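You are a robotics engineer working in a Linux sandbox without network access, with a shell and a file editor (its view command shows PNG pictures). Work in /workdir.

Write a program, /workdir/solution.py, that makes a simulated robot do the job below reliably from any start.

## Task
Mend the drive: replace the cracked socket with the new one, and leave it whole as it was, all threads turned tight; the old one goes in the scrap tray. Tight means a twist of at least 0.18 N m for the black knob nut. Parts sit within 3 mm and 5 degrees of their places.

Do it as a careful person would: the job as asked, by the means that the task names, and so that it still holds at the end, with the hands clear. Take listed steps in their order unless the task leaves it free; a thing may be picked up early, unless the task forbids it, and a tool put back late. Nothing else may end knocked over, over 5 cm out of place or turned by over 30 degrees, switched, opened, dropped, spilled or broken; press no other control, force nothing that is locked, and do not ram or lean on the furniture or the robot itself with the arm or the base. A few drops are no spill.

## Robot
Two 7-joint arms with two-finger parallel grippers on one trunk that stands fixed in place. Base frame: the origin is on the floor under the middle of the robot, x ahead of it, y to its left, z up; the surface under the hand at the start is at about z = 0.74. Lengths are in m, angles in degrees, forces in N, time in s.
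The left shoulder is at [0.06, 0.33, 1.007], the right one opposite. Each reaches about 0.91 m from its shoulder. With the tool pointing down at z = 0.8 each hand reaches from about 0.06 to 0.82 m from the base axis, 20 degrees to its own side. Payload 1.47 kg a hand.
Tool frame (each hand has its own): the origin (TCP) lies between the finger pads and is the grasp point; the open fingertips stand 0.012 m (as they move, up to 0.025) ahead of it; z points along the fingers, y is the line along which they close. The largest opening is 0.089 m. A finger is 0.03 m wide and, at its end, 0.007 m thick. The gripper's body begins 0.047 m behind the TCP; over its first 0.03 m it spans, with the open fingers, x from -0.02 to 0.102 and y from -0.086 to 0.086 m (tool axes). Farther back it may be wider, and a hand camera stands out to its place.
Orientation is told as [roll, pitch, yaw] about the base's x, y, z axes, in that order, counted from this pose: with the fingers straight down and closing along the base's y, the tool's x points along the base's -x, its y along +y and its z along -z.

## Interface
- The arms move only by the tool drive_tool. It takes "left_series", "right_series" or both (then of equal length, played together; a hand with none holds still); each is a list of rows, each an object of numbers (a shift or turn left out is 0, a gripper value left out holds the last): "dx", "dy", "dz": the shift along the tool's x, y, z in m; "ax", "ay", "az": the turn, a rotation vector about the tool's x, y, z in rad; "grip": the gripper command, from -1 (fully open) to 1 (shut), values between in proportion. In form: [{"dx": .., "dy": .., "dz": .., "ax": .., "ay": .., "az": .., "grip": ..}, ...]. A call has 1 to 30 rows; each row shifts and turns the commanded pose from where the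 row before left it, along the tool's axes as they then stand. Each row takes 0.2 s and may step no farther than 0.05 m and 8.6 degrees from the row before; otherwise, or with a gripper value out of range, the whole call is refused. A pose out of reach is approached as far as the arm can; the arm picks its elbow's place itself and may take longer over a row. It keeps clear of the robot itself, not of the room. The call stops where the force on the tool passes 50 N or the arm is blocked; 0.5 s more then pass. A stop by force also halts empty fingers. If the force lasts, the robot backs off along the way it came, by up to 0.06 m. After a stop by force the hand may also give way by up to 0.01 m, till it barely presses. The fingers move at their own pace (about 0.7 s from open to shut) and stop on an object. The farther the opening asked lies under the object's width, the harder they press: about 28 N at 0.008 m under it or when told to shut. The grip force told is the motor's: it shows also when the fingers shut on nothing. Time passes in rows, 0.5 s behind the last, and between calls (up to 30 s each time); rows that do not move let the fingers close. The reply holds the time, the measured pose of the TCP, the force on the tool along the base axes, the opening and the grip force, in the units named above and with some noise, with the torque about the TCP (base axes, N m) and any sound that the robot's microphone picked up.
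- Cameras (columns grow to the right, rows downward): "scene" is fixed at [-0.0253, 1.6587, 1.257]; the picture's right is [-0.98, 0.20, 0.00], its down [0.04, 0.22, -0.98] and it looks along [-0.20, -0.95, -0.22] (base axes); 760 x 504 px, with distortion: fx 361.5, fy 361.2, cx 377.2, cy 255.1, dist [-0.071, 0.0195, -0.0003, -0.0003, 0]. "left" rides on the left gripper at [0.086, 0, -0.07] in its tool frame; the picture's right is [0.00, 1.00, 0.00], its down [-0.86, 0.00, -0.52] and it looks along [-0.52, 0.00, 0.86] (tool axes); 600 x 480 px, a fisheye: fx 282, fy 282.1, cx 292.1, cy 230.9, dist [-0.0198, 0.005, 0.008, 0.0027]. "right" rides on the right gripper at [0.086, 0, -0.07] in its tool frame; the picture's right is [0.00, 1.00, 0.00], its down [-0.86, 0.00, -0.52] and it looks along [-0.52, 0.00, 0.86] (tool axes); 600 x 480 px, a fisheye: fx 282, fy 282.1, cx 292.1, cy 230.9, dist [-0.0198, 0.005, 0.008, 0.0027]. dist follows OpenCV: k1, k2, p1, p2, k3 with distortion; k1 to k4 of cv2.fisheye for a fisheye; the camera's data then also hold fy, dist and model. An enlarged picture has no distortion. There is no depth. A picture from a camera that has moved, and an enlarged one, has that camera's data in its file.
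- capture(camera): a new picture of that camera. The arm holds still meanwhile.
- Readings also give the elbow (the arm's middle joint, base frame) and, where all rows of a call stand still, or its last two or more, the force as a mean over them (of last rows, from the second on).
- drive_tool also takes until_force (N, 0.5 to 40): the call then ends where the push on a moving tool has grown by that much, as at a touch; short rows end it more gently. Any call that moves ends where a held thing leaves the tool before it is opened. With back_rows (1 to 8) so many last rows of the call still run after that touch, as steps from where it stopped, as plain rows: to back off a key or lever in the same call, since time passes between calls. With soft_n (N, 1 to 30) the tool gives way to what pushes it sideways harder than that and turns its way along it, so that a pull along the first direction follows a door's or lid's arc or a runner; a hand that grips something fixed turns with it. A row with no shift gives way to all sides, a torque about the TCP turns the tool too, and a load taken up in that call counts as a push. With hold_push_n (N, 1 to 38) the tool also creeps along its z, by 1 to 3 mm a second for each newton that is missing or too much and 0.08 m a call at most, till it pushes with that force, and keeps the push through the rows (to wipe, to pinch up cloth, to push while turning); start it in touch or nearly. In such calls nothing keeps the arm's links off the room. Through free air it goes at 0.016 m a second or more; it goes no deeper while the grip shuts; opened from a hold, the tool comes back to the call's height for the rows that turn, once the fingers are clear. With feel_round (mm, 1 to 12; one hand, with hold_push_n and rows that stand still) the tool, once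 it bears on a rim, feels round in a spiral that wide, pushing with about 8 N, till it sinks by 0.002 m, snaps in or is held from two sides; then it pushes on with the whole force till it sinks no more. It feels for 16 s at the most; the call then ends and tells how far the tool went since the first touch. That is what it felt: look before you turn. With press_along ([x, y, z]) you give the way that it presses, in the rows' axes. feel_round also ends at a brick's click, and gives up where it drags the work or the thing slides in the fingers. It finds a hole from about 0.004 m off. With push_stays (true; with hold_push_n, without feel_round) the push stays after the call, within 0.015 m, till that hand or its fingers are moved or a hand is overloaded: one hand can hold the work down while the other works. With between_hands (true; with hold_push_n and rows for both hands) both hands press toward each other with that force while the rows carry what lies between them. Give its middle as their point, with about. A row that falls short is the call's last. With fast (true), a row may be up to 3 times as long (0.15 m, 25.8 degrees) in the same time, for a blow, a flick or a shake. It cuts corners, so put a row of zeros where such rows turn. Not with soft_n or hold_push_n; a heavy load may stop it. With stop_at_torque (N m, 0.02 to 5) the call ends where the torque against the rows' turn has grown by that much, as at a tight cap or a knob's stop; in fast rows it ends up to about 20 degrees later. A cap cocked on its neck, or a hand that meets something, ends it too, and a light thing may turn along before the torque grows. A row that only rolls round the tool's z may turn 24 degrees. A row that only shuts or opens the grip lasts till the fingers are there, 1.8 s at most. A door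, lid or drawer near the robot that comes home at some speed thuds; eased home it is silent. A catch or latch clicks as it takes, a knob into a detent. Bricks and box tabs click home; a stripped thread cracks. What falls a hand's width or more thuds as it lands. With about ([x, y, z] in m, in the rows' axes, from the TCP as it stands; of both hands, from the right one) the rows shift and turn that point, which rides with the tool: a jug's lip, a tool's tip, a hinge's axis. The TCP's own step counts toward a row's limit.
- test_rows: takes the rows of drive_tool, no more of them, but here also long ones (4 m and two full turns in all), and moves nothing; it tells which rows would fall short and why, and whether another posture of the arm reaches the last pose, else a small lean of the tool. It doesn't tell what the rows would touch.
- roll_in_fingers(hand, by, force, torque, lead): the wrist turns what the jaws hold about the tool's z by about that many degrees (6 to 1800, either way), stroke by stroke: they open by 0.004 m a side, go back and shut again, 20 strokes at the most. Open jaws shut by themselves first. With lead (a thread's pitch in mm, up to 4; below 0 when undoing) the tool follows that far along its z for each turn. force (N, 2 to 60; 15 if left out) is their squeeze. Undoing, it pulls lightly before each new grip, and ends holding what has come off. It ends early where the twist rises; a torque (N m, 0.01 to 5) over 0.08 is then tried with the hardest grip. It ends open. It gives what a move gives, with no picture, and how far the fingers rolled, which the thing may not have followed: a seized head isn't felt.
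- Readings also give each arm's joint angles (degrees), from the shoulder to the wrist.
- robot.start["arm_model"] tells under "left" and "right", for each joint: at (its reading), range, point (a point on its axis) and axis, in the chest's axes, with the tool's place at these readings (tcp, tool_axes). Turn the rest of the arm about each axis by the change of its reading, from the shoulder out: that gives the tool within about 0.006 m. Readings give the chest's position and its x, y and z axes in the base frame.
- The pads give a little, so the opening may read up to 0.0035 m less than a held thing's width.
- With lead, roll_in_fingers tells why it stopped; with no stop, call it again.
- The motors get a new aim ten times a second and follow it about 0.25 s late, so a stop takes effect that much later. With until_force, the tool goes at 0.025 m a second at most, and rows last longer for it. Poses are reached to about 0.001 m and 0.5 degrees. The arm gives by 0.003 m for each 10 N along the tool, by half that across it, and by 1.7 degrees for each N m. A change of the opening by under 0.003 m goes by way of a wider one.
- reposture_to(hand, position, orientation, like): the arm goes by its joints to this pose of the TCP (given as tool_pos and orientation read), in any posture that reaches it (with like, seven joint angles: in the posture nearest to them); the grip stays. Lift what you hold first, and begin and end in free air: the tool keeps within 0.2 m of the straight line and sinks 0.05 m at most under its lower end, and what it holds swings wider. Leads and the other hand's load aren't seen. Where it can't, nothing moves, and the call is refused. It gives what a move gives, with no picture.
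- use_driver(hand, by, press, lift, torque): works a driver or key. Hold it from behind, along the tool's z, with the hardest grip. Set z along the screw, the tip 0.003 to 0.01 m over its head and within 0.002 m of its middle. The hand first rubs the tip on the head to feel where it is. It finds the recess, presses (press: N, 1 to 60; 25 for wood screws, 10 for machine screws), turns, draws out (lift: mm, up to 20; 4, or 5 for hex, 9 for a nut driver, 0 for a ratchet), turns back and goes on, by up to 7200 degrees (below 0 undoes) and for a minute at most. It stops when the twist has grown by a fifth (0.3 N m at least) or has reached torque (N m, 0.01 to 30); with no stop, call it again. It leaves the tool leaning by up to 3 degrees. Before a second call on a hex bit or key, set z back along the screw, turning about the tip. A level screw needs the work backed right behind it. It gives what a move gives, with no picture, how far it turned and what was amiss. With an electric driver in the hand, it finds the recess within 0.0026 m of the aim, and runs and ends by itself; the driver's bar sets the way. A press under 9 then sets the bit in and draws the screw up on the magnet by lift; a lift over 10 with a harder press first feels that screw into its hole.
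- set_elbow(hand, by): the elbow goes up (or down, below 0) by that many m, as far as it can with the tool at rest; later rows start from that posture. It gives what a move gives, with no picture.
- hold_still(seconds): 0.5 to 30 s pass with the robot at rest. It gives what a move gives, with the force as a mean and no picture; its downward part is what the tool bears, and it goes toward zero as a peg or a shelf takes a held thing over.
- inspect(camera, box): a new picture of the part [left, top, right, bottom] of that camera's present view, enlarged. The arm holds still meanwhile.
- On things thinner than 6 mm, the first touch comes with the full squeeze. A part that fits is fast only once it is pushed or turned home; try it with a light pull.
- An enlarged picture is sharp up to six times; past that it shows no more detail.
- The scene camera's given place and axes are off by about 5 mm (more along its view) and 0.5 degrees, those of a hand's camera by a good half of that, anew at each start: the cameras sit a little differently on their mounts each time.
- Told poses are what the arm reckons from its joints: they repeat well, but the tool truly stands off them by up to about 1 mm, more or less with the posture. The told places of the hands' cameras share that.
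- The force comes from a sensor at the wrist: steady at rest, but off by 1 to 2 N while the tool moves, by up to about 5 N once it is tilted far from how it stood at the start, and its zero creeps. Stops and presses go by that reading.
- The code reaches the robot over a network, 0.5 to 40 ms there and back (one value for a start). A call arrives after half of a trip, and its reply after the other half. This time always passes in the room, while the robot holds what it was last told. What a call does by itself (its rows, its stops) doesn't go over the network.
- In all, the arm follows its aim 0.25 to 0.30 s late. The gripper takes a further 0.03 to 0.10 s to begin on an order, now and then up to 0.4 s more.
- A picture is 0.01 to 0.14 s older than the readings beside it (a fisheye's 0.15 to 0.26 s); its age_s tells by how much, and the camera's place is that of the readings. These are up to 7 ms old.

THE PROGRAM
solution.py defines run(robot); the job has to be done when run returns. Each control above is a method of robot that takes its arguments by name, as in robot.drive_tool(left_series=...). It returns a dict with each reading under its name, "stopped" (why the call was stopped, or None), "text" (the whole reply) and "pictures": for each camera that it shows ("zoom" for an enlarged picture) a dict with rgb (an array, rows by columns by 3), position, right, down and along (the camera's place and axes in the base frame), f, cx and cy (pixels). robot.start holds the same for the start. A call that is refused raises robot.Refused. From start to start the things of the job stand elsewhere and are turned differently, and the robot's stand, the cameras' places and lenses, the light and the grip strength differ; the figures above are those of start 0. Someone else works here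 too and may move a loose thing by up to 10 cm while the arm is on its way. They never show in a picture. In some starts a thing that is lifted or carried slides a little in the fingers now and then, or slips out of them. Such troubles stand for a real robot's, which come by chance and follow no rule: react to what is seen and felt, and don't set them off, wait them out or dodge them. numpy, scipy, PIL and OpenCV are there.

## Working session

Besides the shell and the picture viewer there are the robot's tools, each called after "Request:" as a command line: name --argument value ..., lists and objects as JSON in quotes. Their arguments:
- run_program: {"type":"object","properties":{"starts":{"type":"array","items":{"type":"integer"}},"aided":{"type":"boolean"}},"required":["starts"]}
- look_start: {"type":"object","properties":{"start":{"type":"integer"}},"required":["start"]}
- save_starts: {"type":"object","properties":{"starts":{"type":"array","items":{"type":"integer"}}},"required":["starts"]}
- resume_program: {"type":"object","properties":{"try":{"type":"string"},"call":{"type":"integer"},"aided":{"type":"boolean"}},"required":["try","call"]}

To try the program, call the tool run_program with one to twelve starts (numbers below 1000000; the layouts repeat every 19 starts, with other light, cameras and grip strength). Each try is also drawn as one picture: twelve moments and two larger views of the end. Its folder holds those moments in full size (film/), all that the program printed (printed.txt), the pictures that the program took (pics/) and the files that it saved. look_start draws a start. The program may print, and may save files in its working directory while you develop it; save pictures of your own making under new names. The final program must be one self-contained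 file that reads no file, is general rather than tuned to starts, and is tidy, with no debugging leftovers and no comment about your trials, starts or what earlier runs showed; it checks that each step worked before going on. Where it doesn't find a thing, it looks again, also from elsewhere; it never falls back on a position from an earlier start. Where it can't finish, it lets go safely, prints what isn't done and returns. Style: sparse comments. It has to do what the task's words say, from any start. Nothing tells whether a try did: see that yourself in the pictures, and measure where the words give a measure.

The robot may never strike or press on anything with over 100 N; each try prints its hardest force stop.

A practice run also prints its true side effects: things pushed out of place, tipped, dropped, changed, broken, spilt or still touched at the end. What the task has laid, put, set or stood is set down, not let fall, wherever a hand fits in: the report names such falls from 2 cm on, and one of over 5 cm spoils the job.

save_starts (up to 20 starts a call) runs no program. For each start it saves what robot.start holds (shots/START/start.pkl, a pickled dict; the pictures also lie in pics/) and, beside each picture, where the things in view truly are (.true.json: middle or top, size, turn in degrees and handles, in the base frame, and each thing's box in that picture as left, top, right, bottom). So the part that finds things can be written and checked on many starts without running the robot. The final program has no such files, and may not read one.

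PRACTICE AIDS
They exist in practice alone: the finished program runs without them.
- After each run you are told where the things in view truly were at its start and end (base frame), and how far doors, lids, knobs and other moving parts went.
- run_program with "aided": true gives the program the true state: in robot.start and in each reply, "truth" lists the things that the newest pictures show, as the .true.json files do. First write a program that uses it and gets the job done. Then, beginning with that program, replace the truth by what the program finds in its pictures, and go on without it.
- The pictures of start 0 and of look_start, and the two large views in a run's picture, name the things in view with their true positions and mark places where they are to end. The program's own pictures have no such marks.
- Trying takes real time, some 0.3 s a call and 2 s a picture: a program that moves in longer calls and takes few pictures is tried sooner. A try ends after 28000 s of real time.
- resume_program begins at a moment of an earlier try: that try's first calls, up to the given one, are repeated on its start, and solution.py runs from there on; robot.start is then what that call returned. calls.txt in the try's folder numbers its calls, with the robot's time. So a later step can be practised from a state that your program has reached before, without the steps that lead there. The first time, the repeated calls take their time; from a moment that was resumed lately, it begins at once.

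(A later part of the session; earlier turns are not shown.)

```bash
cd /workdir; cat src/h_scene.py src/g_parts.py
```

```text
# ---------------------------------------------------------------- what is where

WORK_AREA = np.array([0.55, 0, BENCH])
ON_BENCH = spread((4, 4, 1), (0.3, 0.3, 5))
ON_DRIVE = spread(2, (1, 1, 3))
ANYHOW = spread(3, 5)
IN_HAND = spread((2, 0.7, 2), (0.7, 2, 1.5))


class Scene:
    """The things on the bench, and the looking that keeps track of them."""

    def __init__(self, robot):
        self.robot, readings = robot, dict(robot.start)
        self.arms = [Arm(robot, side, readings) for side in ("left", "right")]
        self.main = self.arms[0]
        self.parts = drive_parts()
        *self.covers, self.old, self.new = self.parts
        self.frame = frame_shape()
        self.drive = Body("drive", self.frame, flat(0.6, 0, BENCH), "dull")
        self.tray = Body("scrap tray", tray_shape(), None, "red", (1, 2))
        self.set_fixed(self.new, False)
        self.new.T = None

    def set_fixed(self, part, fixed):
        """Count a part into the drive's shape, or let it be a body of its own."""
        part.fixed, part.T = fixed, self.drive.T @ part.seat
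        self.drive.shape = joined([(self.frame, np.eye(4))] + [(p.shape, p.seat) for p in self.parts if p.fixed])

    def bodies(self, but=None):
        """The things that have been found, each where it was last seen."""
        return [body for body in [self.drive, self.tray] + [part for part in self.parts if not part.fixed]
                if body is not but and body.T is not None]

    def whereabouts(self, part):
        """The part's pose in the base frame, in a hand or not."""
        return next((arm.pose @ part.T for arm in self.arms if arm.load is part), part.T)

    def seated(self, part):
        """Whether a part is on its seat or on the way into it."""
        off = inv(self.drive.T @ part.seat) @ part.T
        return np.hypot(*off[:2, 3]) < 0.005 and -0.004 < off[2, 3] < part.guided + 0.003 and tilt_of(off) < 8

    def over(self, body, part, margin=0.0):
        """Whether the part's middle is within the body's outline as seen from above."""
        middle, corners = apply(inv(body.T) @ part.T, part.shape.middle)[:2], body.shape.corners[:, :2]
        return (corners.min(0) - margin < middle).all() and (middle < corners.max(0) + margin).all()

    def on_bench(self, part):
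        return part.corners()[:, 2].min() < BENCH + 0.004 and not any(self.over(body, part) for body in (self.drive, self.tray))

    def survey(self):
        views = [arm.wide for arm in self.arms]
        self.hunt(self.drive, 0.4, 0.3, views)
        self.main = min(self.arms, key=lambda arm: np.linalg.norm(arm.shoulder - self.drive.T[:3, 3]))
        views += self.call_up(self.main)
        for body in (self.tray, self.new):
            self.hunt(body, 0.5, 0.25, views)
        if self.tray.match < 0.5:
            self.hunt(self.tray, 0.1, 0.3, self.views_round(self.tray.T[:3, 3], TRAVEL_HEIGHT + 0.04, 0))
        self.bench = BenchMap(views, self.bodies())

    def make_way(self, arm):
        for other in self.arms:
            if other is not arm:
                other.rest()

    def call_up(self, arm):
        """Clear the way for an arm. The first time, find out how its camera sits, by views all round the drive."""
        self.make_way(arm)
        if arm.calibrated:
            return []
        views = []
        for roll, lean in ((-140, 0), (-50, -18), (40, 8), (135, -15)):
            R = arm.upright(self.drive.T[:3, 3], roll)[:3, :3] @ turn(Y, lean)
            aim = self.drive.T[:3, 3] + R @ (0.05, 0, -0.17)
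            arm.travel(arm.within_reach(pose((*aim[:2], TRAVEL_HEIGHT + 0.02), R)))
            views.append(arm.look())
        for _ in range(2):
            self.drive.T = flat(*self.drive.T[:2, 3], BENCH, yaw_of(self.drive.T))
            fit(views, {self.drive: spread((8, 8, 0.1), (0.05, 0.05, 3))}, self.bodies(), (8, 5, 3, 2, 1), calibrate=True)
            if self.drive.match > 0.5:
                arm.calibrated = True
                return views
            arm.mount[:] = 0
            self.hunt(self.drive, 0.15, 0.3, views[-1:])
        raise Trouble("the drive does not look as it should")

    def nearest_arm(self, point):
        return min(self.arms, key=lambda arm: np.linalg.norm(arm.shoulder - point) - 0.12 * arm.calibrated)

    def view_from(self, arm, point, height, roll, points=None):
        """A picture from beside and above a point."""
        tool = arm.upright((*point[:2], height), roll)
        arm.travel(arm.within_reach(shifted(tool, 0.02 * tool[:3, 0])), max(arm.width, 0.075))
        return arm.look(points)

    def views_round(self, point, height, roll, points=None):
        arm = self.nearest_arm(point)
        self.call_up(arm)
        rolls = sorted((roll - 115, roll, roll + 115), reverse=bool(arm.roll(arm.pose) > 0))
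        return [self.view_from(arm, point, height, roll, points) for roll in rolls]

    def hunt(self, body, radius, least, views=()):
        """Find a body that stands upright on the bench, in the given views or else in new ones from all round."""
        centre, others = WORK_AREA if body.T is None else body.T[:3, 3], self.bodies(body)
        detours = [((0, 0), 100), ((0, -0.5), -100), ((0, 0.5), 100), ((0.4, -0.3), 0), ((-0.4, 0), -140)]
        while not (views and find(views, body, others, centre, radius, least)):
            if not detours:
                raise Trouble(f"the {body.name} is nowhere to be seen")
            offset, roll = detours.pop(0)
            spot = centre + radius * np.r_[offset, 0]
            arm = self.nearest_arm(spot)
            self.make_way(arm)
            views = [self.view_from(arm, spot, TRAVEL_HEIGHT + 0.04, roll)]
        body.lost = False

    def locate(self, part):
        """Find a part that has slipped or been moved, however it lies. Tells whether it was found."""
        before, others = part.T, self.bodies(part)
        for offset, roll in (((0, 0), 0), ((0, 0), 30), ((0, 0.3), 0), ((0, -0.3), 0), ((0.2, 0), -30)):
            centre = np.r_[before[:2, 3] + offset, BENCH + 0.03]
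            views = self.views_round(centre, TRAVEL_HEIGHT + 0.04, roll)
            for spot in Search(views, part, others, self.bench, centre, 0.22).spots()[:2]:
                around = self.bench.under(spot + level(circle(0, 0, 0.09), 0))
                height = max(self.bench.skyline(others)[around].max(), spot[2] + part.shape.radius + 0.04) + 0.03
                frame = spot + np.array(list(product((-1, 1), repeat=3))) * (part.shape.radius + 0.008)
                views = self.views_round(spot, min(height, TRAVEL_HEIGHT), roll, frame)
                if Search(views, part, others, self.bench, spot, max(0.02, part.shape.radius / 2)).settle():
                    twins = [part.T @ twin for twin in part.twins()]
                    part.T = min(twins, key=lambda T: apart(before, T)[1] + (0 if part.snaps else 4 * tilt_of(T)))
                    part.lost = False
                    return True
        part.T = before
        return False

    def take_stock(self, spot, but):
        """Look whether the loose things round the spot of a mishap still lie where they did."""
        near = [body for body in self.bodies(but) if body is not self.drive
                and np.hypot(*(apply(body.T, body.shape.middle) - spot)[:2]) < 0.12 + body.shape.radius]
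        views = self.views_round(spot, TRAVEL_HEIGHT + 0.04, 0) if near else ()
        for body in near:
            before = body.T
            fit(views, {body: ANYHOW}, self.bodies(), (4, 2, 1))
            shift, body.T = apart(before, body.T)[0], before
            if body is self.tray:
                if body.match < 0.45 or shift > 0.005:
                    self.hunt(body, 0.15, 0.3, views)
            elif body.match < 0.25 or shift > 0.005:
                self.locate(body)

    def measure(self, arm, doubts, points, reaches=(5, 3, 1.5, 1)):
        view = arm.look(points)
        self.align(view, doubts, reaches)
        return view

    def align(self, view, doubts, reaches):
        """Fit bodies to a view. The drive stands loose, so if it fits badly it is sought a little farther off."""
        drive, before = self.drive, {body: body.T for body in doubts}
        fit([view], doubts, self.bodies(), reaches)
        if drive in doubts and drive.match < 0.6:
            first, drive.T = {body: (body.T, body.match) for body in doubts}, before[drive]
            sweep([view], drive, self.bodies(drive), twists((0, 8, 1), (1, 8, 1), (5, 4, 1)), 0.7)
            shift = drive.T @ inv(before[drive])
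            for body in doubts:
                body.T = before[body] if body.held else shift @ before[body]
            fit([view], doubts, self.bodies(), reaches)
            if drive.match < first[drive][1]:
                for body in doubts:
                    body.T, body.match = first[body]

    def confirm(self, body, before, least, within):
        if body.match < least or apart(before, body.T)[0] > within:
            body.T, body.lost = before, True
            raise Trouble(f"the {body.name} is not where it was")

    def measure_part(self, arm, part, within=0.008):
        """Look closely at a part that is not in the hand, and at the drive too if it sits there."""
        before = part.T
        if self.seated(part):
            drive = self.drive.T
            view = arm.look(part.corners(1.4))
            if part.threaded:
                sweep([view], part, self.bodies(part), twists((0, 2, 1), (1, 2, 1), (5, 22, 3)), 0.5)
            self.align(view, {self.drive: ON_BENCH, part: ON_DRIVE}, (4, 2.5, 1.5, 1))
            self.confirm(self.drive, drive, 0.45, 0.02)
        else:
            self.measure(arm, {part: ON_BENCH if tilt_of(part.T) < 3 else ANYHOW}, part.corners())
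        self.confirm(part, before, 0.4, within)
        if self.seated(part):
            part.T = levelled(part.T)
        elif tilt_of(part.T) < 3 and self.on_bench(part):
            part.T = flat(*part.T[:2, 3], BENCH, yaw_of(part.T))

    def sits_right(self, arm, part):
        """Look whether a part that has just been fitted is in its place."""
        drive = self.drive.T
        if part.threaded:
            self.measure_part(arm, part)
            return abs(part.T[2, 3] - (self.drive.T @ part.seat)[2, 3]) < 0.0025
        part.T = before = drive @ part.seat
        self.measure(arm, {self.drive: ON_BENCH, part: spread(2, 5)}, part.corners(1.4), (4, 2.5, 1.5, 1))
        self.confirm(self.drive, drive, 0.45, 0.02)
        self.confirm(part, before, 0.4, 0.008)
        off = inv(self.drive.T @ part.seat) @ part.T
        return np.abs(off[:3, 3]).max() < 0.0022 and tilt_of(off) < 2.8 and abs(yaw_of(off)) < 3

    def measure_held(self, arm, beyond=(), doubts=None):
        """Find how the load sits in the fingers, in one picture with whatever else is to be measured."""
        part, pinch, random = arm.load, UP * (tip_reach(arm.width) - GRIP_DEPTH), np.random.default_rng(0)
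        before, others, points = part.T, self.bodies(part), np.vstack([apply(arm.pose, part.corners()), *beyond])
        view = self.measure(arm, {part: IN_HAND, **(doubts or {})}, points, (3, 2, 1.2, 1))
        results, part.T = [(part.match, part.T)], before
        slides = random.normal(0, spread((4.5, 0.4, 4.5), (0, 8, 0)), (12000, 6)) * random.random((12000, 1)) ** 0.5
        slides[::2, 3:] += random.normal(0, 0.35, (6000, 1)) * (before[:3, :3] @ part.axle)
        for part.T in sweep([view], part, others, slides, 1, pinch)[:16]:
            fit([view], {part: 2 * IN_HAND}, others, (2.5, 1.5, 1))
            slide = np.linalg.norm(apply(part.T @ inv(before), pinch) - pinch)
            results.append((part.match - 0.06 - 8 * slide, part.T))
        match, T = max(results, key=lambda result: result[0])
        part.T = T if match >= 0.4 else before
        return match >= 0.4


# ---------------------------------------------------------------- parts and the bench

# A place to grip a part, in millimetres in its frame; the fingers close along the axis.
Grip = namedtuple("Grip", "point axis width opening cost", defaults=[0])
# The tool's pose in the part's frame.
Hold = namedtuple("Hold", "tool width opening cost")
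GRIP_DEPTH = 4.5 * MM
LEANS = (0, 5, -5, 9, -9, 13, -13, 19, -19, 30, -30)


class Part(Body):
    """A part of the drive. Its seat is given in the frame's axes; the last `guided` millimetres lead into it.

    Its axle is the line round which it may roll in the fingers.
    """

    def __init__(self, name, shape, seat, guided, grips, tints, folds=(1, 1), axle=UP, threaded=False, snaps=False):
        super().__init__(name, shape, np.eye(4), tints, folds)
        self.seat, self.guided, self.grips, self.axle = pose(np.array(seat) * MM), guided * MM, grips, axle
        self.threaded, self.snaps, self.fixed = threaded, snaps, True

    def placed(self, T):
        """A stand-in for the part, lying at T."""
        trial = copy(self)
        trial.held, trial.T = False, T
        return trial

    def holds(self):
        """The ways to take the part from above, as it lies."""
        lowest = self.corners()[:, 2].min()
        for grip, side, lean in product(self.grips, (1, -1), LEANS):
            y = side * self.T[:3, :3] @ grip.axis
            if abs(y[2]) < 0.72:
                z = unit(y * y[2] - UP)
                R = np.c_[np.cross(y, z), y, z] @ turn(Y, lean)
                tip = apply(self.T, np.array(grip.point) * MM) + z * GRIP_DEPTH
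                tip[2] = max(tip[2], lowest + 0.002 + 0.0155 * abs(R[2, 0]))
                tool = backed(pose(tip, R), tip_reach(grip.width * MM))
                hold = Hold(inv(self.T) @ tool, grip.width * MM, grip.opening * MM, grip.cost + 8 * lean_of(tool))
                yield hold
                if grip.opening > grip.width + 10:
                    yield hold._replace(opening=hold.width + 0.006, cost=hold.cost + 400)

    def attitudes(self, tool, opening):
        """The ways to put the part down with the tool so placed on it, best first, as (cost, pose over the ground).

        It goes upright if the hand can lean far enough; else it is tipped to fall upright, or on a side.
        """
        approach, hand = tool[:3, 2], apply(tool, hand_shape(round(opening / MM), True).corners)
        sides = [side * grip.axis for grip in self.grips if grip.axis[2] == 0 and grip.width < 55 for side in (1, -1)]
        options = [(2000, self.shape.resting(laying(approach)))]
        for (rank, goal), most in product([(0, -UP)] + [(1, side) for side in sides], (78, 64, 61, 52, 30, 0)):
            lean = min(most, angle_between(approach, goal))
            down = turn(unit(np.cross(approach, goal)), lean) @ approach
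            T, left = self.shape.resting(laying(down)), angle_between(down, goal)
            fall = max(0.0, 0.0015 - apply(T, hand)[:, 2].min())
            if fall < 0.019 and (lean < TIPPED or tool[:3, 0] @ down < 0.35):
                options.append((300 * rank + 500 * (left > 30) + 6 * min(left, 40) + 1e4 * fall + lean / 10, raised(T, fall)))
        return sorted(options, key=lambda option: option[0])


def drive_parts():
    """The parts in the order in which they come off, and last the new socket."""
    nut = [Grip((0, 0, 14), turn(UP, angle) @ X, 29, 38) for angle in (22.5, 67.5, 112.5, 157.5)]
    nut.append(Grip((0, 0, 10), UP, 20, 34, 60))
    guard = [Grip((x, 0, z), Y, 36.6, 53.6, 2 * abs(x) + cost) for x in (0, 45, -45) for z, cost in ((14.5, 0), (4, 150))]
    guard += [Grip((x, y, 14.5), UP, 28.6, 45.6, 2 * abs(x)) for x in (0, 45, -45) for y in (14.5, -14.5)]
    spring = [Grip((0, 0, 6.8), Y, 11.5, 28), Grip((0, 0, 6.8), UP, 11.5, 28), Grip((0, 0, 6.8), X, 61, 73, 100)]
    motor = [Grip((0, 0, 91.5), Y, 52.5, 70)]
    motor += [Grip((0, 0, 60), turn(UP, angle) @ X, 48, 66, 60) for angle in range(0, 180, 20)]
    keeper = [Grip((0, y, 10.3), axis, width, width + 18, 8 * abs(y))
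              for y in (0, 24, -24) for axis, width in ((X, 22), (UP, 20))]
    keeper.append(Grip((0, 0, 10), Y, 68, 80, 100))
    socket = [Grip((0, 0, 12), X, 67, 77), Grip((18.5, 0, 10.5), Y, 21.6, 42, 60), Grip((18.5, 0, 9.8), UP, 19.5, 40, 60),
              Grip((-25.5, 0, 12), Y, 16, 30, 250)]
    return [Part("first knob nut", nut_shape(), (-105, 0, 123.7), 6.5, nut, "black grey", (1, 8), threaded=True),
            Part("second knob nut", nut_shape(), (105, 0, 123.7), 6.5, nut, "black grey", (1, 8), threaded=True),
            Part("guard", guard_shape(), (0, 0, 117.9), 12, guard, "grey", (1, 2)),
            Part("spring pack", spring_shape(), (27.5, -48.05, 117.6), 12, spring, "cream", (4, 2), axle=X, snaps=True),
            Part("motor", motor_shape(), (-42.2, 0, 12.4), 15, motor, "black grey"),
            Part("keeper", keeper_shape(), (47.85, 0, 96.8), 16, keeper, "blue", (2, 2)),
            Part("cracked socket", socket_shape(), (29.3, 0, 76.4), 6, socket, "brown"),
            Part("new socket", socket_shape(), (29.3, 0, 76.4), 6, socket, "orange red")]


class BenchMap:
    """Where the bench is bare, and how tall the unknown things on it may be."""
    CELL = 0.005
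    XS, YS = np.arange(0.1, 1.05, CELL), np.arange(-0.8, 0.9, CELL)

    def __init__(self, views, known):
        layers = np.array([layer([view], "other", self.XS, self.YS, BENCH, known) for view in views])
        covered = np.nansum(layers, axis=0) / np.where(np.isnan(layers).all(0), np.nan, np.isfinite(layers).sum(0))
        _, patches, sizes, _ = cv2.connectedComponentsWithStats((covered < 0.4).astype(np.uint8))
        areas = sizes[1:, cv2.CC_STAT_AREA]
        self.bare = np.isin(patches, 1 + np.flatnonzero(areas > 0.2 * areas.max()))
        self.usable, on_bench = self.bare, np.cumsum(self.bare, axis=0) > 0
        self.unknown, self.edge = ~self.bare & ~np.isnan(covered) & on_bench, self.inside(on_bench)
        self.heights = np.clip(2.5 * (self.inside(self.unknown) - 0.012), 0, 0.27)

    def inside(self, mask):
        return cv2.distanceTransform(mask.astype(np.uint8), cv2.DIST_L2, 5) * self.CELL

    def cells(self, points):
        index = np.round((points[..., :2] - [self.XS[0], self.YS[0]]) / self.CELL).astype(int)
        return np.clip(index[..., 0], 0, len(self.XS) - 1), np.clip(index[..., 1], 0, len(self.YS) - 1)

    def under(self, points):
        outline = cv2.convexHull(np.c_[self.cells(points)[::-1]])
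        return cv2.fillConvexPoly(np.zeros(self.bare.shape, np.uint8), outline, 1) > 0

    def headroom(self, points):
        return (points[:, 2] - BENCH - self.heights[self.cells(points)]).min()

    def room(self, margins):
        """For each cell, the distance to the nearest thing, with an extra margin round each of these bodies."""
        distances = [self.inside(~self.under(body.corners())) - margin for body, margin in margins]
        return np.min([self.inside(self.usable), *distances], 0)

    def skyline(self, bodies):
        """For each cell, the height at which a thing passes safely over it."""
        tops = np.where(self.unknown, 0.05, 0.012)
        for corners in (apply(body.T, solid.corners) for body in bodies for solid in body.shape.solids):
            tops = np.maximum(tops, self.under(corners) * (corners[:, 2].max() - BENCH))
        return BENCH + np.maximum(self.heights, 0.018 + cv2.dilate(tops, cv2.getStructuringElement(cv2.MORPH_ELLIPSE, (9, 9))))
```

```bash
cd /workdir; cat src/f_arm.py src/c_parts.py; cat dev/t19.py dev/x_drop.py
```

```text
# ---------------------------------------------------------------- arms

UPPER_ARM, FOREARM, FOREARM_CRANK, WRIST_BACK, WRIST_ASIDE = 0.298, 0.351, 12.75, 0.247, 0.076
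FULL_OPENING = 0.089
TRAVEL_HEIGHT = BENCH + 0.24
TIPPED = 35
STILL = {}


def row(twist):
    """The row that moves the tool by a twist, told in its own frame."""
    return {key: float(value) for key, value in zip(("dx", "dy", "dz", "ax", "ay", "az"), np.round(twist, 7)) if value}


def grip_row(opening):
    return {"grip": float(np.clip(1 - 2 * opening / FULL_OPENING, -1, 1))}


def rows_through(start, waypoints, pace):
    rows = []
    for end in waypoints:
        distance, angle = apart(start, end)
        count = max(1, int(np.ceil(max(distance / pace, angle / min(8.4, 600 * pace)))))
        poses = [nudged(start, twist_between(start, end) * k / count) for k in range(count + 1)]
        rows += [row(twist_between(np.eye(4), inv(a) @ b)) for a, b in zip(poses, poses[1:])]
        start = end
    return rows


def lean_of(tool):
    return angle_between(tool[:3, 2], -UP)


class Arm:
    def __init__(self, robot, side, readings):
        self.robot, self.side, self.readings = robot, side, readings
        self.sign = 1 if side == "left" else -1
        chest = pose(readings["chest position"], np.array(readings["chest axes"]).T)
        self.shoulder = apply(chest, robot.start["arm_model"][side]["point"][1])
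        self.mount, self.calibrated = np.zeros(6), False
        self.load, self.hold, self.snapped = None, None, False
        self.wide = View(robot.start["pictures"][side], self.pose, self.width, self.mount)

    def read(self, name):
        return np.array(self.readings[f"{self.side}_{name}"], float)

    @property
    def pose(self):
        turned = Rotation.from_euler("xyz", self.read("orientation"), degrees=True)
        return pose(self.read("tool_pos"), turned.as_matrix() @ DOWN)

    @property
    def width(self):
        return float(self.read("grip_width"))

    def take(self, part, hold):
        self.load, self.hold = part, hold
        part.held, part.T = True, inv(self.pose) @ part.T

    def leave(self, lost=False):
        part, self.load = self.load, None
        part.held, part.lost, part.T = False, lost, self.pose @ part.T

    # Reach

    def slack(self, T):
        """How much farther the arm could stretch with the tool at T."""
        inward = self.shoulder - (T[:3, 3] - WRIST_BACK * T[:3, 2])
        aside = unit(inward - (inward @ T[:3, 2]) * T[:3, 2])
        return UPPER_ARM + FOREARM - np.linalg.norm(inward - WRIST_ASIDE * aside)

    def bearing(self, T):
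        x, y, _ = T[:3, 3] - WRIST_BACK * T[:3, 2] - self.shoulder
        return np.degrees(np.arctan2(y, x))

    def forearm(self, T):
        """The forearm's end and direction and the elbow's axis, if the elbow is up in the plane of the arm."""
        z = T[:3, 2]
        along = back = T[:3, 3] - WRIST_BACK * z - self.shoulder
        for _ in range(2):
            end = back - WRIST_ASIDE * unit(along - (along @ z) * z)
            reach, hinge = np.linalg.norm(end), unit(np.array([-end[1], end[0], 0]))
            droop = np.degrees(np.arccos(min(1, (FOREARM ** 2 + reach ** 2 - UPPER_ARM ** 2) / (2 * FOREARM * reach))))
            along = turn(hinge, droop + FOREARM_CRANK) @ end / reach
        return self.shoulder + end, along, hinge

    def wrist(self, T):
        """The last three joints' turns."""
        z, (_, along, hinge) = T[:3, 2], self.forearm(T)
        aside = along - (along @ z) * z
        return angle_round(along, np.cross(along, z), hinge), angle_between(along, z), angle_round(z, T[:3, 0], aside)

    def limb(self, T):
        """Points along the middle of the wrist and forearm."""
        end, along, _ = self.forearm(T)
        return np.array([backed(T, WRIST_BACK)[:3, 3]] + [end - along * back for back in np.arange(0, 0.3, 0.04)])

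    def roll(self, T):
        """The last joint's turn from the middle of its range, anticlockwise from above."""
        return self.wrist(T)[2]

    def strain(self, T, reserve=True):
        """How awkward a pose is; infinite if it is out of reach."""
        slack = self.slack(T)
        if not 0.005 + 0.007 * reserve <= slack <= 0.42:
            return np.inf
        twist, bend, roll = np.abs(self.wrist(T))
        return np.inf if twist > 125 or bend < 15 or roll > 166 - 14 * reserve else roll / 2 + 1500 * max(0, 0.03 - slack)

    def within_reach(self, T):
        inward = unit((self.shoulder - T[:3, 3]) * [1, 1, 0])
        for _ in range(200):
            if self.slack(T) >= 0.01:
                break
            T = shifted(T, 0.002 * inward)
        return T

    def way_up(self, T, height):
        """Poses from T up to a height, drawn in toward the shoulder where the reach ends."""
        rise = max(0.0, height - T[2, 3])
        return [self.within_reach(raised(T, z)) for z in np.linspace(0, rise, 2 + int(rise / 0.044))[1:]]

    def upright(self, position, roll):
        T = pose(position, DOWN)
        return pose(position, turn(UP, roll + 180 + self.bearing(T)) @ DOWN)

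    def crossing(self, target):
        """Poses on the straight way to the target, turning the way round that the last joint allows."""
        start = self.pose
        swing = self.roll(target) + self.bearing(target) - self.roll(start) - self.bearing(start)
        tipping = Rotation.from_matrix(turn(UP, -swing) @ target[:3, :3] @ start[:3, :3].T).as_rotvec()
        shift = target[:3, 3] - start[:3, 3]
        count = 2 + int(max(np.linalg.norm(shift) / 0.03, (abs(swing) + np.degrees(np.linalg.norm(tipping))) / 8))
        return [pose(start[:3, 3] + share * shift,
                     turn(UP, share * swing) @ Rotation.from_rotvec(share * tipping).as_matrix() @ start[:3, :3])
                for share in np.linspace(0, 1, count)]

    # Moving

    def call(self, control, **arguments):
        reply = control(**arguments)
        self.readings.update(reply)
        for sound in re.findall("snap|pop", str(reply.get("heard"))):
            self.snapped = sound == "snap"
        if self.load and ("left the tool" in reply["text"] or self.width < 0.004):
            self.leave(lost=True)
            raise Trouble("it slipped out of the fingers")

    def check_arrival(self, T):
        distance, angle = apart(self.pose, T)
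        if distance > 0.015 or angle > 6:
            raise Trouble(f"the {self.side} hand fell short of its aim")

    def drive(self, rows, **options):
        """Play the rows. Tells whether they ran to their end, without a stop by force or torque."""
        for first in range(0, len(rows), 30):
            self.call(self.robot.drive_tool, **{f"{self.side}_series": rows[first:first + 30]}, **options)
            stopped = self.readings["stopped"]
            if stopped and ("left the tool" in stopped or not options.keys() & {"until_force", "stop_at_torque", "feel_round"}):
                raise Trouble(f"the {self.side} hand was {stopped}")
            if stopped:
                return False
        return True

    def move(self, *waypoints, pace=0.045):
        self.drive(rows_through(self.pose, waypoints, pace) + [STILL])
        self.check_arrival(waypoints[-1])

    def feel(self, *waypoints, force=5.0, pace=0.005):
        """Move slowly and stop at a touch. Tells whether the way was free."""
        free = self.drive(rows_through(self.pose, waypoints, pace) + [STILL], until_force=force)
        if free:
            self.check_arrival(waypoints[-1])
        return free

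    def feel_round(self):
        """Press the load down and circle until it drops into its place."""
        self.drive([STILL] * 3, hold_push_n=10, feel_round=2.5, press_along=(-self.pose[2, :3]).tolist())

    def settle(self, T):
        distance, angle = apart(self.pose, T)
        if distance > 0.9 * MM or angle > 0.8:
            self.move(T, pace=0.005)

    def grip(self, opening):
        self.drive([grip_row(opening)])

    def travel(self, target, opening=None):
        """Take the empty hand to the target, over the top of everything on the bench."""
        distance, angle = apart(self.pose, target)
        far = distance > 0.03 or angle > 25 or abs(self.roll(self.pose) - self.roll(target)) > 30
        if far:
            self.hover(target)
        if opening and abs(self.width - opening) > 0.001:
            self.grip(opening)
        if far:
            self.move(*self.way_up(target, TRAVEL_HEIGHT)[::-1], target)
        else:
            self.move(target, pace=0.02)

    def hover(self, target, height=TRAVEL_HEIGHT):
        """Go up and over to the pose above the target. The hand only tips far at the two ends of the way."""
        if self.pose[2, 3] < height - 0.01:
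            self.move(*self.way_up(self.pose, height))
        ends = self.pose, self.way_up(target, height)[-1]
        for T in ends:
            if lean_of(T) > TIPPED:
                eased = turn(unit(np.cross(T[:3, 2], -UP)), lean_of(T) - 30) @ T[:3, :3]
                self.reposture(self.within_reach(pose(T[:3, 3], eased)))
        self.reposture(ends[1])

    def reposture(self, T):
        twist, bend, roll = self.wrist(T)
        like = np.array([-self.sign * self.bearing(T), 15, 0, 115, self.sign * twist, bend, self.sign * roll])
        angles = Rotation.from_matrix(T[:3, :3] @ DOWN).as_euler("xyz", degrees=True)
        self.call(self.robot.reposture_to, hand=self.side, position=T[:3, 3].tolist(), orientation=angles.tolist(),
                  like=like.tolist())
        self.check_arrival(T)

    def rest(self):
        place = self.upright(self.shoulder + [0.22, self.sign * 0.16, 0.09], 0)
        if apart(self.pose, place)[0] > 0.03:
            self.travel(place)

    def look(self, points=None):
        """A new picture: the whole view, or an enlarged one of these points."""
        time.sleep(0.25)  # a picture is up to this much older than the pose that comes with it
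        if points is None:
            picture = self.robot.capture(camera=self.side)["pictures"][self.side]
        else:
            pixels = self.wide.project(apply(self.wide.tool @ inv(self.pose), points))
            size = np.array(self.wide.rgb.shape[1::-1])
            low, high = np.clip(pixels.min(0), 0, size), np.clip(pixels.max(0), 0, size)
            half = np.clip((high - low).max() / 2 + 15, 60, 190)
            centre = np.clip((low + high) / 2, half, size - half)
            corners = [int(value) for value in (*(centre - half), *(centre + half))]
            picture = self.robot.inspect(camera=self.side, box=corners)["pictures"]["zoom"]
        return View(picture, self.pose, self.width, self.mount)


def frame_shape():
    solids = [box(-126.9, 126.9, -68, 54, 0, 12), box(-6.9, 77.9, -35.7, 35.7, 72.4, 75.8),
              box(43.1, 61.9, -58.1, -38.1, 12, 117), box(44, 62.5, -58.5, -37.5, 117.1, 122, drawn=False),
              box(29.5, 66.5, -14.5, 14.5, 75.8, 81, drawn=False), box(-94, -21, -62, -42.5, 11, 12.1, drawn=False)]
    marks = [level(rectangle(-92.5, -22.3, -60.2, -44.1), 12), level(circle(-42.2, 0, 29), 20)]
    for side in (1, -1):
        solids += [box(-5, 77.8, side * 32.1, side * 35.7, 12, 72.4),
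                   rod(48, side * 25, 6.5, 75.8, 96), rod(48, side * 25, 3, 96, 112.7),
                   prism(circle(side * 105, 0, 9, 6, 90), 12, 117.9), rod(side * 105, 0, 2.95, 117.9, 129.9)]
        marks += [level(circle(x, side * 46.1, 4.4, 12), 12.8) for x in (12.9, 93)]
    return Shape(solids, marks, 2.5)


def socket_shape():
    solids = [box(3.6, 33.4, -10.8, 10.8, 0, 19.5), rod(-25.5, 0, 8, 0, 23.55), box(-20, 3.6, -4.8, 4.8, 0, 11)]
    return Shape(solids, [level(circle(-25.5, 0, 5.7, 24), 23.55)], 1.5)


def keeper_shape():
    return Shape([box(-10.95, 10.95, -33.95, 33.95, 0, 20)], [level(circle(0, y, 3.65, 16), 20) for y in (25, -25)], 1.5)


def motor_shape():
    solids = [rod(0, 0, 24, 0, 79), rod(0, 0, 26.1, 79, 105.05), box(20, 55.6, -9.8, 9.8, 88.5, 104.8),
              box(36.05, 54, -56.9, -9.8, 103, 104.75), box(36.1, 38, -56.85, -39.1, 104.75, 116.75),
              rod(0, 0, 7.25, 112, 113), rod(0, 0, 5.6, 113, 126.25), rod(0, 0, 7.25, 126.25, 127.25),
              rod(46, 0, 3.5, 73, 88.5), box(-30, -23, -6, 6, 30, 42, drawn=False)]
    return Shape(solids, [level(circle(x, y, 4.15, 12), 106.5) for x, y in ((18, 4), (-15, -9), (-18, 7))])


def spring_shape():
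    coil = circle(0, 6.8, 5.75, 12)
    solids = [box(side * 23.55, side * 30.45, -6.8, 6.8, 0, 13.65) for side in (1, -1)]
    solids.append(Solid(np.c_[np.full(12, -23.55), coil], np.c_[np.full(12, 23.55), coil], drawn=False))
    return Shape(solids, spacing=1.0)


def guard_shape():
    solids = [box(-67.9, 67.9, -18.3, 18.3, 0, 28.6)]
    solids += [box(side * 67.9, side * 118, -13.85, 13.85, 1, 5.8) for side in (1, -1)]
    return Shape(solids, [level(circle(x, 0, 3.65, 16), 5.8) for x in (105, -105)], 2.5)


def nut_shape():
    lobe = np.array([(11.5, -3.5), (14.95, -1.5), (14.95, 1.5), (11.5, 3.5)])
    solids = [prism(np.vstack([lobe, -lobe]) @ turn(UP, angle)[:2, :2], 7, 20) for angle in (0, 45, 90, 135)]
    solids += [prism(circle(0, 0, 12, 16), 7, 20, drawn=False), rod(0, 0, 7, 0, 7)]
    return Shape(solids, [level(circle(0, 0, 3.35, 16), 20)], 1.2)


def tray_shape():
    low, high = rectangle(-66, 66, -51, 51), rectangle(-70, 70, -55, 55)
    solids = [prism(low, 0, 4)]
    for side in ([0, 1], [1, 2], [2, 3], [3, 0]):
        rings = [np.vstack([ring[side], (ring - 2.5 * np.sign(ring))[side[::-1]]]) for ring in (low, high)]
        solids.append(Solid(level(rings[0], 0), level(rings[1], 25)))
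    return Shape(solids, spacing=4)


import sys;sys.argv=['x']
exec(open('/workdir/dev/t18.py').read())
def load(run,n):
    d=pickle.load(open(f'/workdir/runs/{run}/loc{int(n):03d}.pk','rb'));d['first']=int(n)
    V,L=shot(int(run.split('start')[1])%19);R.start=V[0].d;J=Job(R);pp,dr,others=scene(run,d,{});dr.shape=whole();J.bench=BenchMap([pk(run,k,pk(run,5).mount) for k in (1,2,3,4)],others);J.drive.T=d['drive'];J.tray.T=d['tray'];J.tray.lost=False
    for p,(n,T,fixed,lost,off) in zip(J.parts,d['parts']): p.T,p.fixed,p.lost,p.offset=T,fixed,lost,off
    part=[p for p in J.parts if p.name==d['name']][0];J.set_fixed(part,False);part.lost=False;part.T=d['T']
    return J,part
def tool(p,o): return pose(np.array(p)*1e-3,Rotation.from_euler('xyz',o,degrees=True).as_matrix()@DOWN)
_convey=Job.convey;DROPS={};RNG=[]
def convey(self,arm,target,wary=False):
    if not RNG: RNG.append(np.random.default_rng(int(abs(self.arms[0].wide.rgb.sum()))%100000))
    rng=RNG[0];part=arm.load;n=DROPS.get(part.name,0)
    if n or max(lean_of(arm.pose), lean_of(target)) > TIPPED or rng.random()>PDROP.get(part.name.split()[0],.25): return _convey(self,arm,target,wary)
    DROPS[part.name]=1
    def move(*w,pace):
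        rows=rows_through(arm.pose,w,pace);k=int(rng.integers(len(rows)//3,len(rows)))
        rows=rows[:k+2];rows[k].update(grip_row(arm.hold.width+.009));arm.load=None
        arm.drive(rows+[STILL]*2);arm.grip(0);arm.load=part;arm.leave(lost=True)
        log('NOTE forced drop',part.name,'row',k,'from z%.0f'%(1e3*(part.corners()[:,2].min()-BENCH)),'D',(1e3*apply(inv(self.drive.T),part.T[:3,3])).round())
        raise Trouble('it slipped out of the fingers')
    arm.move=move
    try: _convey(self,arm,target,wary)
    finally: del arm.move
Job.convey=convey
PDROP={'motor':.1,'spring':.5,'first':.12,'second':.12}
_confirm=Scene.confirm;FAKED=[]
def confirm(self,body,before,least,within):
    if RNG and not FAKED and body in(self.drive,self.tray) and RNG[0].random()<(.12 if any(a.load for a in self.arms) else .02):
        FAKED.append(1);log('NOTE faked loss',body.name);least=2
    _confirm(self,body,before,least,within)
Scene.confirm=confirm
```

```bash
cd /workdir; grep -n "spring pack:\|NOTE\|snap" runs/034_start144/log.txt | cut -c1-170 | head -70; cat runs/034_start144/printed.txt | tail -30
```

```text
242:NOTE forced drop second knob nut row 7 from z71 D [ 107. -125.   70.]
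266:NOTE located True second knob nut [617.87 -20.82 761.6 ] y-27.0 t178.9 m0.76 {[0.581, 0.265, 0.75] y25.0 t0 z[0.74, 0.76]} {[0.618, -0.021, 0.75] y-58.0 t180 z[0.74, 
324:NOTE forced drop spring pack row 2 from z146 D [ -5. -85. 146.]
325:PRINT spring pack: it slipped out of the fingers
360:NOTE located True spring pack [ 543.1  -126.79  741.23] y-107.4 t0.9 m0.75 {[0.541, -0.127, 0.747] y-108.0 t180 z[0.74, 0.754]} loc040
482:NOTE faked loss drive
657:PRINT spring pack: it does not snap in with this side up
711:PRINT spring pack: the spring pack is not where it was
734:NOTE located True spring pack [446.31  26.61 741.  ] y-21.1 t1.1 m0.79 {[0.447, 0.027, 0.747] y-21.0 t90 z[0.74, 0.754]} loc109
791:PRINT spring pack: it does not snap in with this side up
845:PRINT spring pack: the spring pack is not where it was
868:NOTE located True spring pack [447.17  24.45 741.  ] y-12.2 t1.8 m0.78 {[0.447, 0.025, 0.747] y-12.0 t0 z[0.74, 0.754]} loc133
907:PRINT spring pack: it does not snap in with this side up
988:PRINT spring pack: the spring pack is not where it was
1011:NOTE located True spring pack [445.34  24.39 741.08] y-21.9 t1.6 m0.80 {[0.446, 0.025, 0.747] y-22.0 t90 z[0.74, 0.754]} loc160
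1060:PRINT spring pack: it does not snap in with this side up
1114:PRINT spring pack: the spring pack is not where it was
1137:NOTE located True spring pack [443.99  24.08 741.29] y-8.1 t2.0 m0.73 {[0.444, 0.025, 0.747] y-8.0 t180 z[0.74, 0.754]} loc183
1186:PRINT spring pack: it does not snap in with this side up
1221:NOTE located True spring pack [442.97 205.7  741.12] y-45.0 t0.7 m0.81 {[0.443, 0.206, 0.747] y-45.0 t0 z[0.74, 0.754]} loc197
1270:PRINT spring pack: it does not snap in with this side up
1324:PRINT spring pack: the spring pack is not where it was
1347:NOTE located True spring pack [446.81  27.78 741.  ] y-20.3 t1.3 m0.79 {[0.447, 0.029, 0.747] y-20.0 t90 z[0.74, 0.754]} loc222
1386:PRINT spring pack: it does not snap in with this side up
1421:NOTE located True spring pack [449.51 215.84 741.28] y-46.4 t0.2 m0.79 {[0.449, 0.216, 0.747] y-46.0 t0 z[0.74, 0.754]} loc235
1457:   c1105 drive l t2070 n14 {'until_force': 8} p[631.4  37.8 885.6] o[  0.2  -0.5 115.1] F[-1.   1.4  0.1] M[-0.27  0.   -0.02] w11.2 q[ 24  39   5  76  -4  66 -36] s
1697:NOTE forced drop first knob nut row 9 from z159 D [-106.    0.  158.]
1721:NOTE located True first knob nut [588.1  239.18 745.84] y92.2 t40.2 m0.71 {[0.585, 0.234, 0.752] y95.0 t39 z[0.732, 0.772]} {[0.707, -0.012, 0.873] y16.0 t0 z[0.863,
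second knob nut: it slipped out of the fingers
spring pack: it slipped out of the fingers
new socket: the drive is not where it was
spring pack: it does not snap in with this side up
spring pack: the spring pack is not where it was
spring pack: it does not snap in with this side up
spring pack: the spring pack is not where it was
spring pack: it does not snap in with this side up
spring pack: the spring pack is not where it was
spring pack: it does not snap in with this side up
spring pack: the spring pack is not where it was
spring pack: it does not snap in with this side up
spring pack: it does not snap in with this side up
spring pack: the spring pack is not where it was
spring pack: it does not snap in with this side up
first knob nut: it slipped out of the fingers
The drive is mended.
```

```bash
cd /workdir; cat dev/hook.py | head -90; ls runs/034_start146 | head -40
```

```text
# ---- dev hooks
import pickle,traceback,sys
np.set_printoptions(precision=2,suppress=True,linewidth=220)
LOG=open('log.txt','w');T0=time.time();CALLS=[0];NV=[0]
def log(*a): sys.modules['builtins'].print(*a,file=LOG,flush=True)
_print=print
def print(*a):
    _print(*a);log('PRINT',*a);e=sys.exc_info()[1]
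    if e and not isinstance(e,Trouble) and 'Refused' not in type(e).__name__: log(traceback.format_exc())
def pstr(T): return '%s y%.1f t%.1f'%(T[:3,3]*1000,yaw_of(T),tilt_of(T))
def hstr(T): return '%s r%s'%(T[:3,3]*1000,Rotation.from_matrix(T[:3,:3]@DOWN).as_euler('xyz',degrees=True).round(1))
TRUTH=[None]
def tstr(name):
    key={'drive':'frame'}.get(name,name).split()[0].replace('first','knob').replace('second','knob')
    T=TRUTH[0] or [];T=T if isinstance(T,list) else T.get('things',[])
    return ' '.join('{%s y%s t%s z%s}'%(t['centre'],t.get('yaw'),t.get('tilt'),t.get('foot_top_z')) for t in T if key in t['name'] and 'centre' in t)
KEYS=[];SEEN={};ACTIVE=['none']
def watch():
    T=TRUTH[0] or [];T=T if isinstance(T,list) else T.get('things',[])
    for t in T:
        if 'centre' in t and 'nut' not in t['name']:
            n=t['name'];v=np.r_[np.array(t['centre'])*1e3,t.get('yaw',0),t.get('tilt',0)]
            if n in SEEN and np.abs(v-SEEN[n])[:3].max()>4 and ACTIVE[0].split()[0] not in n: log('TRUE MOVED',n,SEEN[n],v)
            SEEN[n]=v
class Spy:
    def __init__(s,r): s.r=r;s.start=r.start;s.Refused=r.Refused
    def __getattr__(s,n):
        def f(**k):
            CALLS[0]+=1
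            if time.time()-T0>4200: raise TimeoutError('dev time limit')
            try: o=getattr(s.r,n)(**k)
            except s.Refused as e: log('REFUSED',n,e,k);raise
            if 'truth' in o: TRUTH[0]=o['truth'];watch()
            if n in('capture','inspect'):
                if 'heard' in o['text']: log('   picture reply',[l for l in o['text'].split('\n') if 'heard' in l])
                return o
            if 'heard' in o['text'] and not KEYS: KEYS.append(1);log('KEYS',list(o),o.get('heard'))
            sd=k.get('hand') or ('left' if 'left_series' in k else 'right');g=lambda x:np.array(o.get(sd+'_'+x,[]))
            ex=[l for l in o['text'].split('\n') if l and not l.startswith(('left_','right_','chest','t:','stopped','left joints','right joints'))]
            log('   c%d %s %s t%.0f n%d %s p%s o%s F%s M%s w%.1f q%s %s %s'%(CALLS[0],n[:5],sd[0],o['t'],len(k.get(sd+'_series',[])),{a:b for a,b in k.items() if not a.endswith('series') and a not in('about','press_along') and n=='drive_tool'} or '',(g('tool_pos')*1e3).round(1),g('orientation'),g('mean force') if len(g('mean force')) else g('wrist_force'),g('moment'),g('grip_width')*1e3,g('joint angles').round().astype(int),(o['stopped'] or '').replace('the force on the tool changed by as much as was asked','TOUCH').replace('the torque grew by the amount asked','TWIST').split('; the commanded')[0],' '.join(ex)[:200]))
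            return o
        return f
def nm(b): return b.name
_fit=fit;QUIET=[0]
def fit(views,doubts,others=(),*a,**k):
    b4=[b.T for b in doubts];_fit(views,doubts,others,*a,**k)
    if QUIET[0]: return
    log('  fit',[getattr(v,'n',0) for v in views],*['%s m%.2f %s d%s |'%(nm(b),b.match,hstr(b.T) if b.held else pstr(b.T),twist_between(T,b.T)*[1e3,1e3,1e3,57.3,57.3,57.3]) for b,T in zip(doubts,b4)],'mount %s'%(views[0].mount*[1e3,1e3,1e3,57.3,57.3,57.3]) if k.get('calibrate') else '')
    if TRUTH[0]: log('     true',*[tstr(nm(b)) for b in doubts])
    v=views[-1];bodies=list(doubts)+[b for b in others if b not in doubts]
    im=(255*(v.rgb/255)**0.7).astype('u1')
    for b,c in zip(doubts,[(255,0,0),(255,255,0),(0,255,255)]):
        for u in v.project(apply(b.world(v.tool),v.outline(b,bodies)[0])): cv2.circle(im,(int(u[0]*16),int(u[1]*16)),12,c,-1,cv2.LINE_AA,4)
    cv2.imwrite('v%03d.jpg'%getattr(v,'n',0),im[::-1,::-1,::-1])
_mh=Scene.measure_held
def mh(self,arm,*a,**k):
    global fit
    f0=fit;n=[0];b4=arm.load.T
    def f(*a,**k):
        n[0]+=1
        return (f0 if n[0]==1 else _fit)(*a,**k)
    fit=f
    try: r=_mh(self,arm,*a,**k)
    finally: fit=f0
    log('  held',r,hstr(arm.load.T),'d%s'%(twist_between(b4,arm.load.T)*[1e3,1e3,1e3,57.3,57.3,57.3]));return r
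Scene.measure_held=mh
_find=find
def find(views,body,*a,**k):
    QUIET[0]+=1;t=time.time()
    try: r=_find(views,body,*a,**k)
    finally: QUIET[0]-=1
    log('  find',[getattr(v,'n',0) for v in views],nm(body),r,'m%.2f'%body.match,pstr(body.T),'%.1fs'%(time.time()-t));return r
_settle=Search.settle;_sinit=Search.__init__
def sinit(self,*a):
    t=time.process_time();_sinit(self,*a);log('  search',[v.n for v in self.views],*['s%.2f %s;'%(s,pstr(T)) for s,T in self.ranked[:2]],'%.0fs'%(time.process_time()-t))
def ssettle(self):
    QUIET[0]+=1;r=_settle(self);QUIET[0]-=1;log('  settle',r,'m%.2f'%self.body.match,pstr(self.body.T));return r
Search.settle=ssettle;Search.__init__=sinit
_look=Arm.look
def look(self,*a,**k):
    v=_look(self,*a,**k);NV[0]+=1;v.n=NV[0]
    p=dict(v.picture);p['rgb']=cv2.imencode('.jpg',np.asarray(p['rgb'])[...,::-1],[1,97])[1].tobytes()
    pickle.dump(dict(p=p,tool=v.tool,width=self.width,mount=self.mount.copy(),truth=TRUTH[0]),open('v%03d.pk'%v.n,'wb'));return v
Arm.look=look
def traced(n):
    f=getattr(Job,n)
    def g(self,*a,**k):
        if n=='pick': ACTIVE[0]=a[1].name
calls.txt
film
film.png
loc018.pk
loc027.pk
loc036.pk
loc045.pk
loc051.pk
loc058.pk
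loc067.pk
loc073.pk
loc079.pk
loc088.pk
loc094.pk
loc137.pk
loc143.pk
loc149.pk
loc155.pk
loc161.pk
loc167.pk
loc173.pk
loc179.pk
loc185.pk
loc191.pk
loc197.pk
loc203.pk
loc212.pk
loc221.pk
loc230.pk
loc239.pk
loc248.pk
log.txt
pics
printed.txt
solution.py
v001.pk
v002.pk
v003.pk
v004.jpg
v004.pk
```

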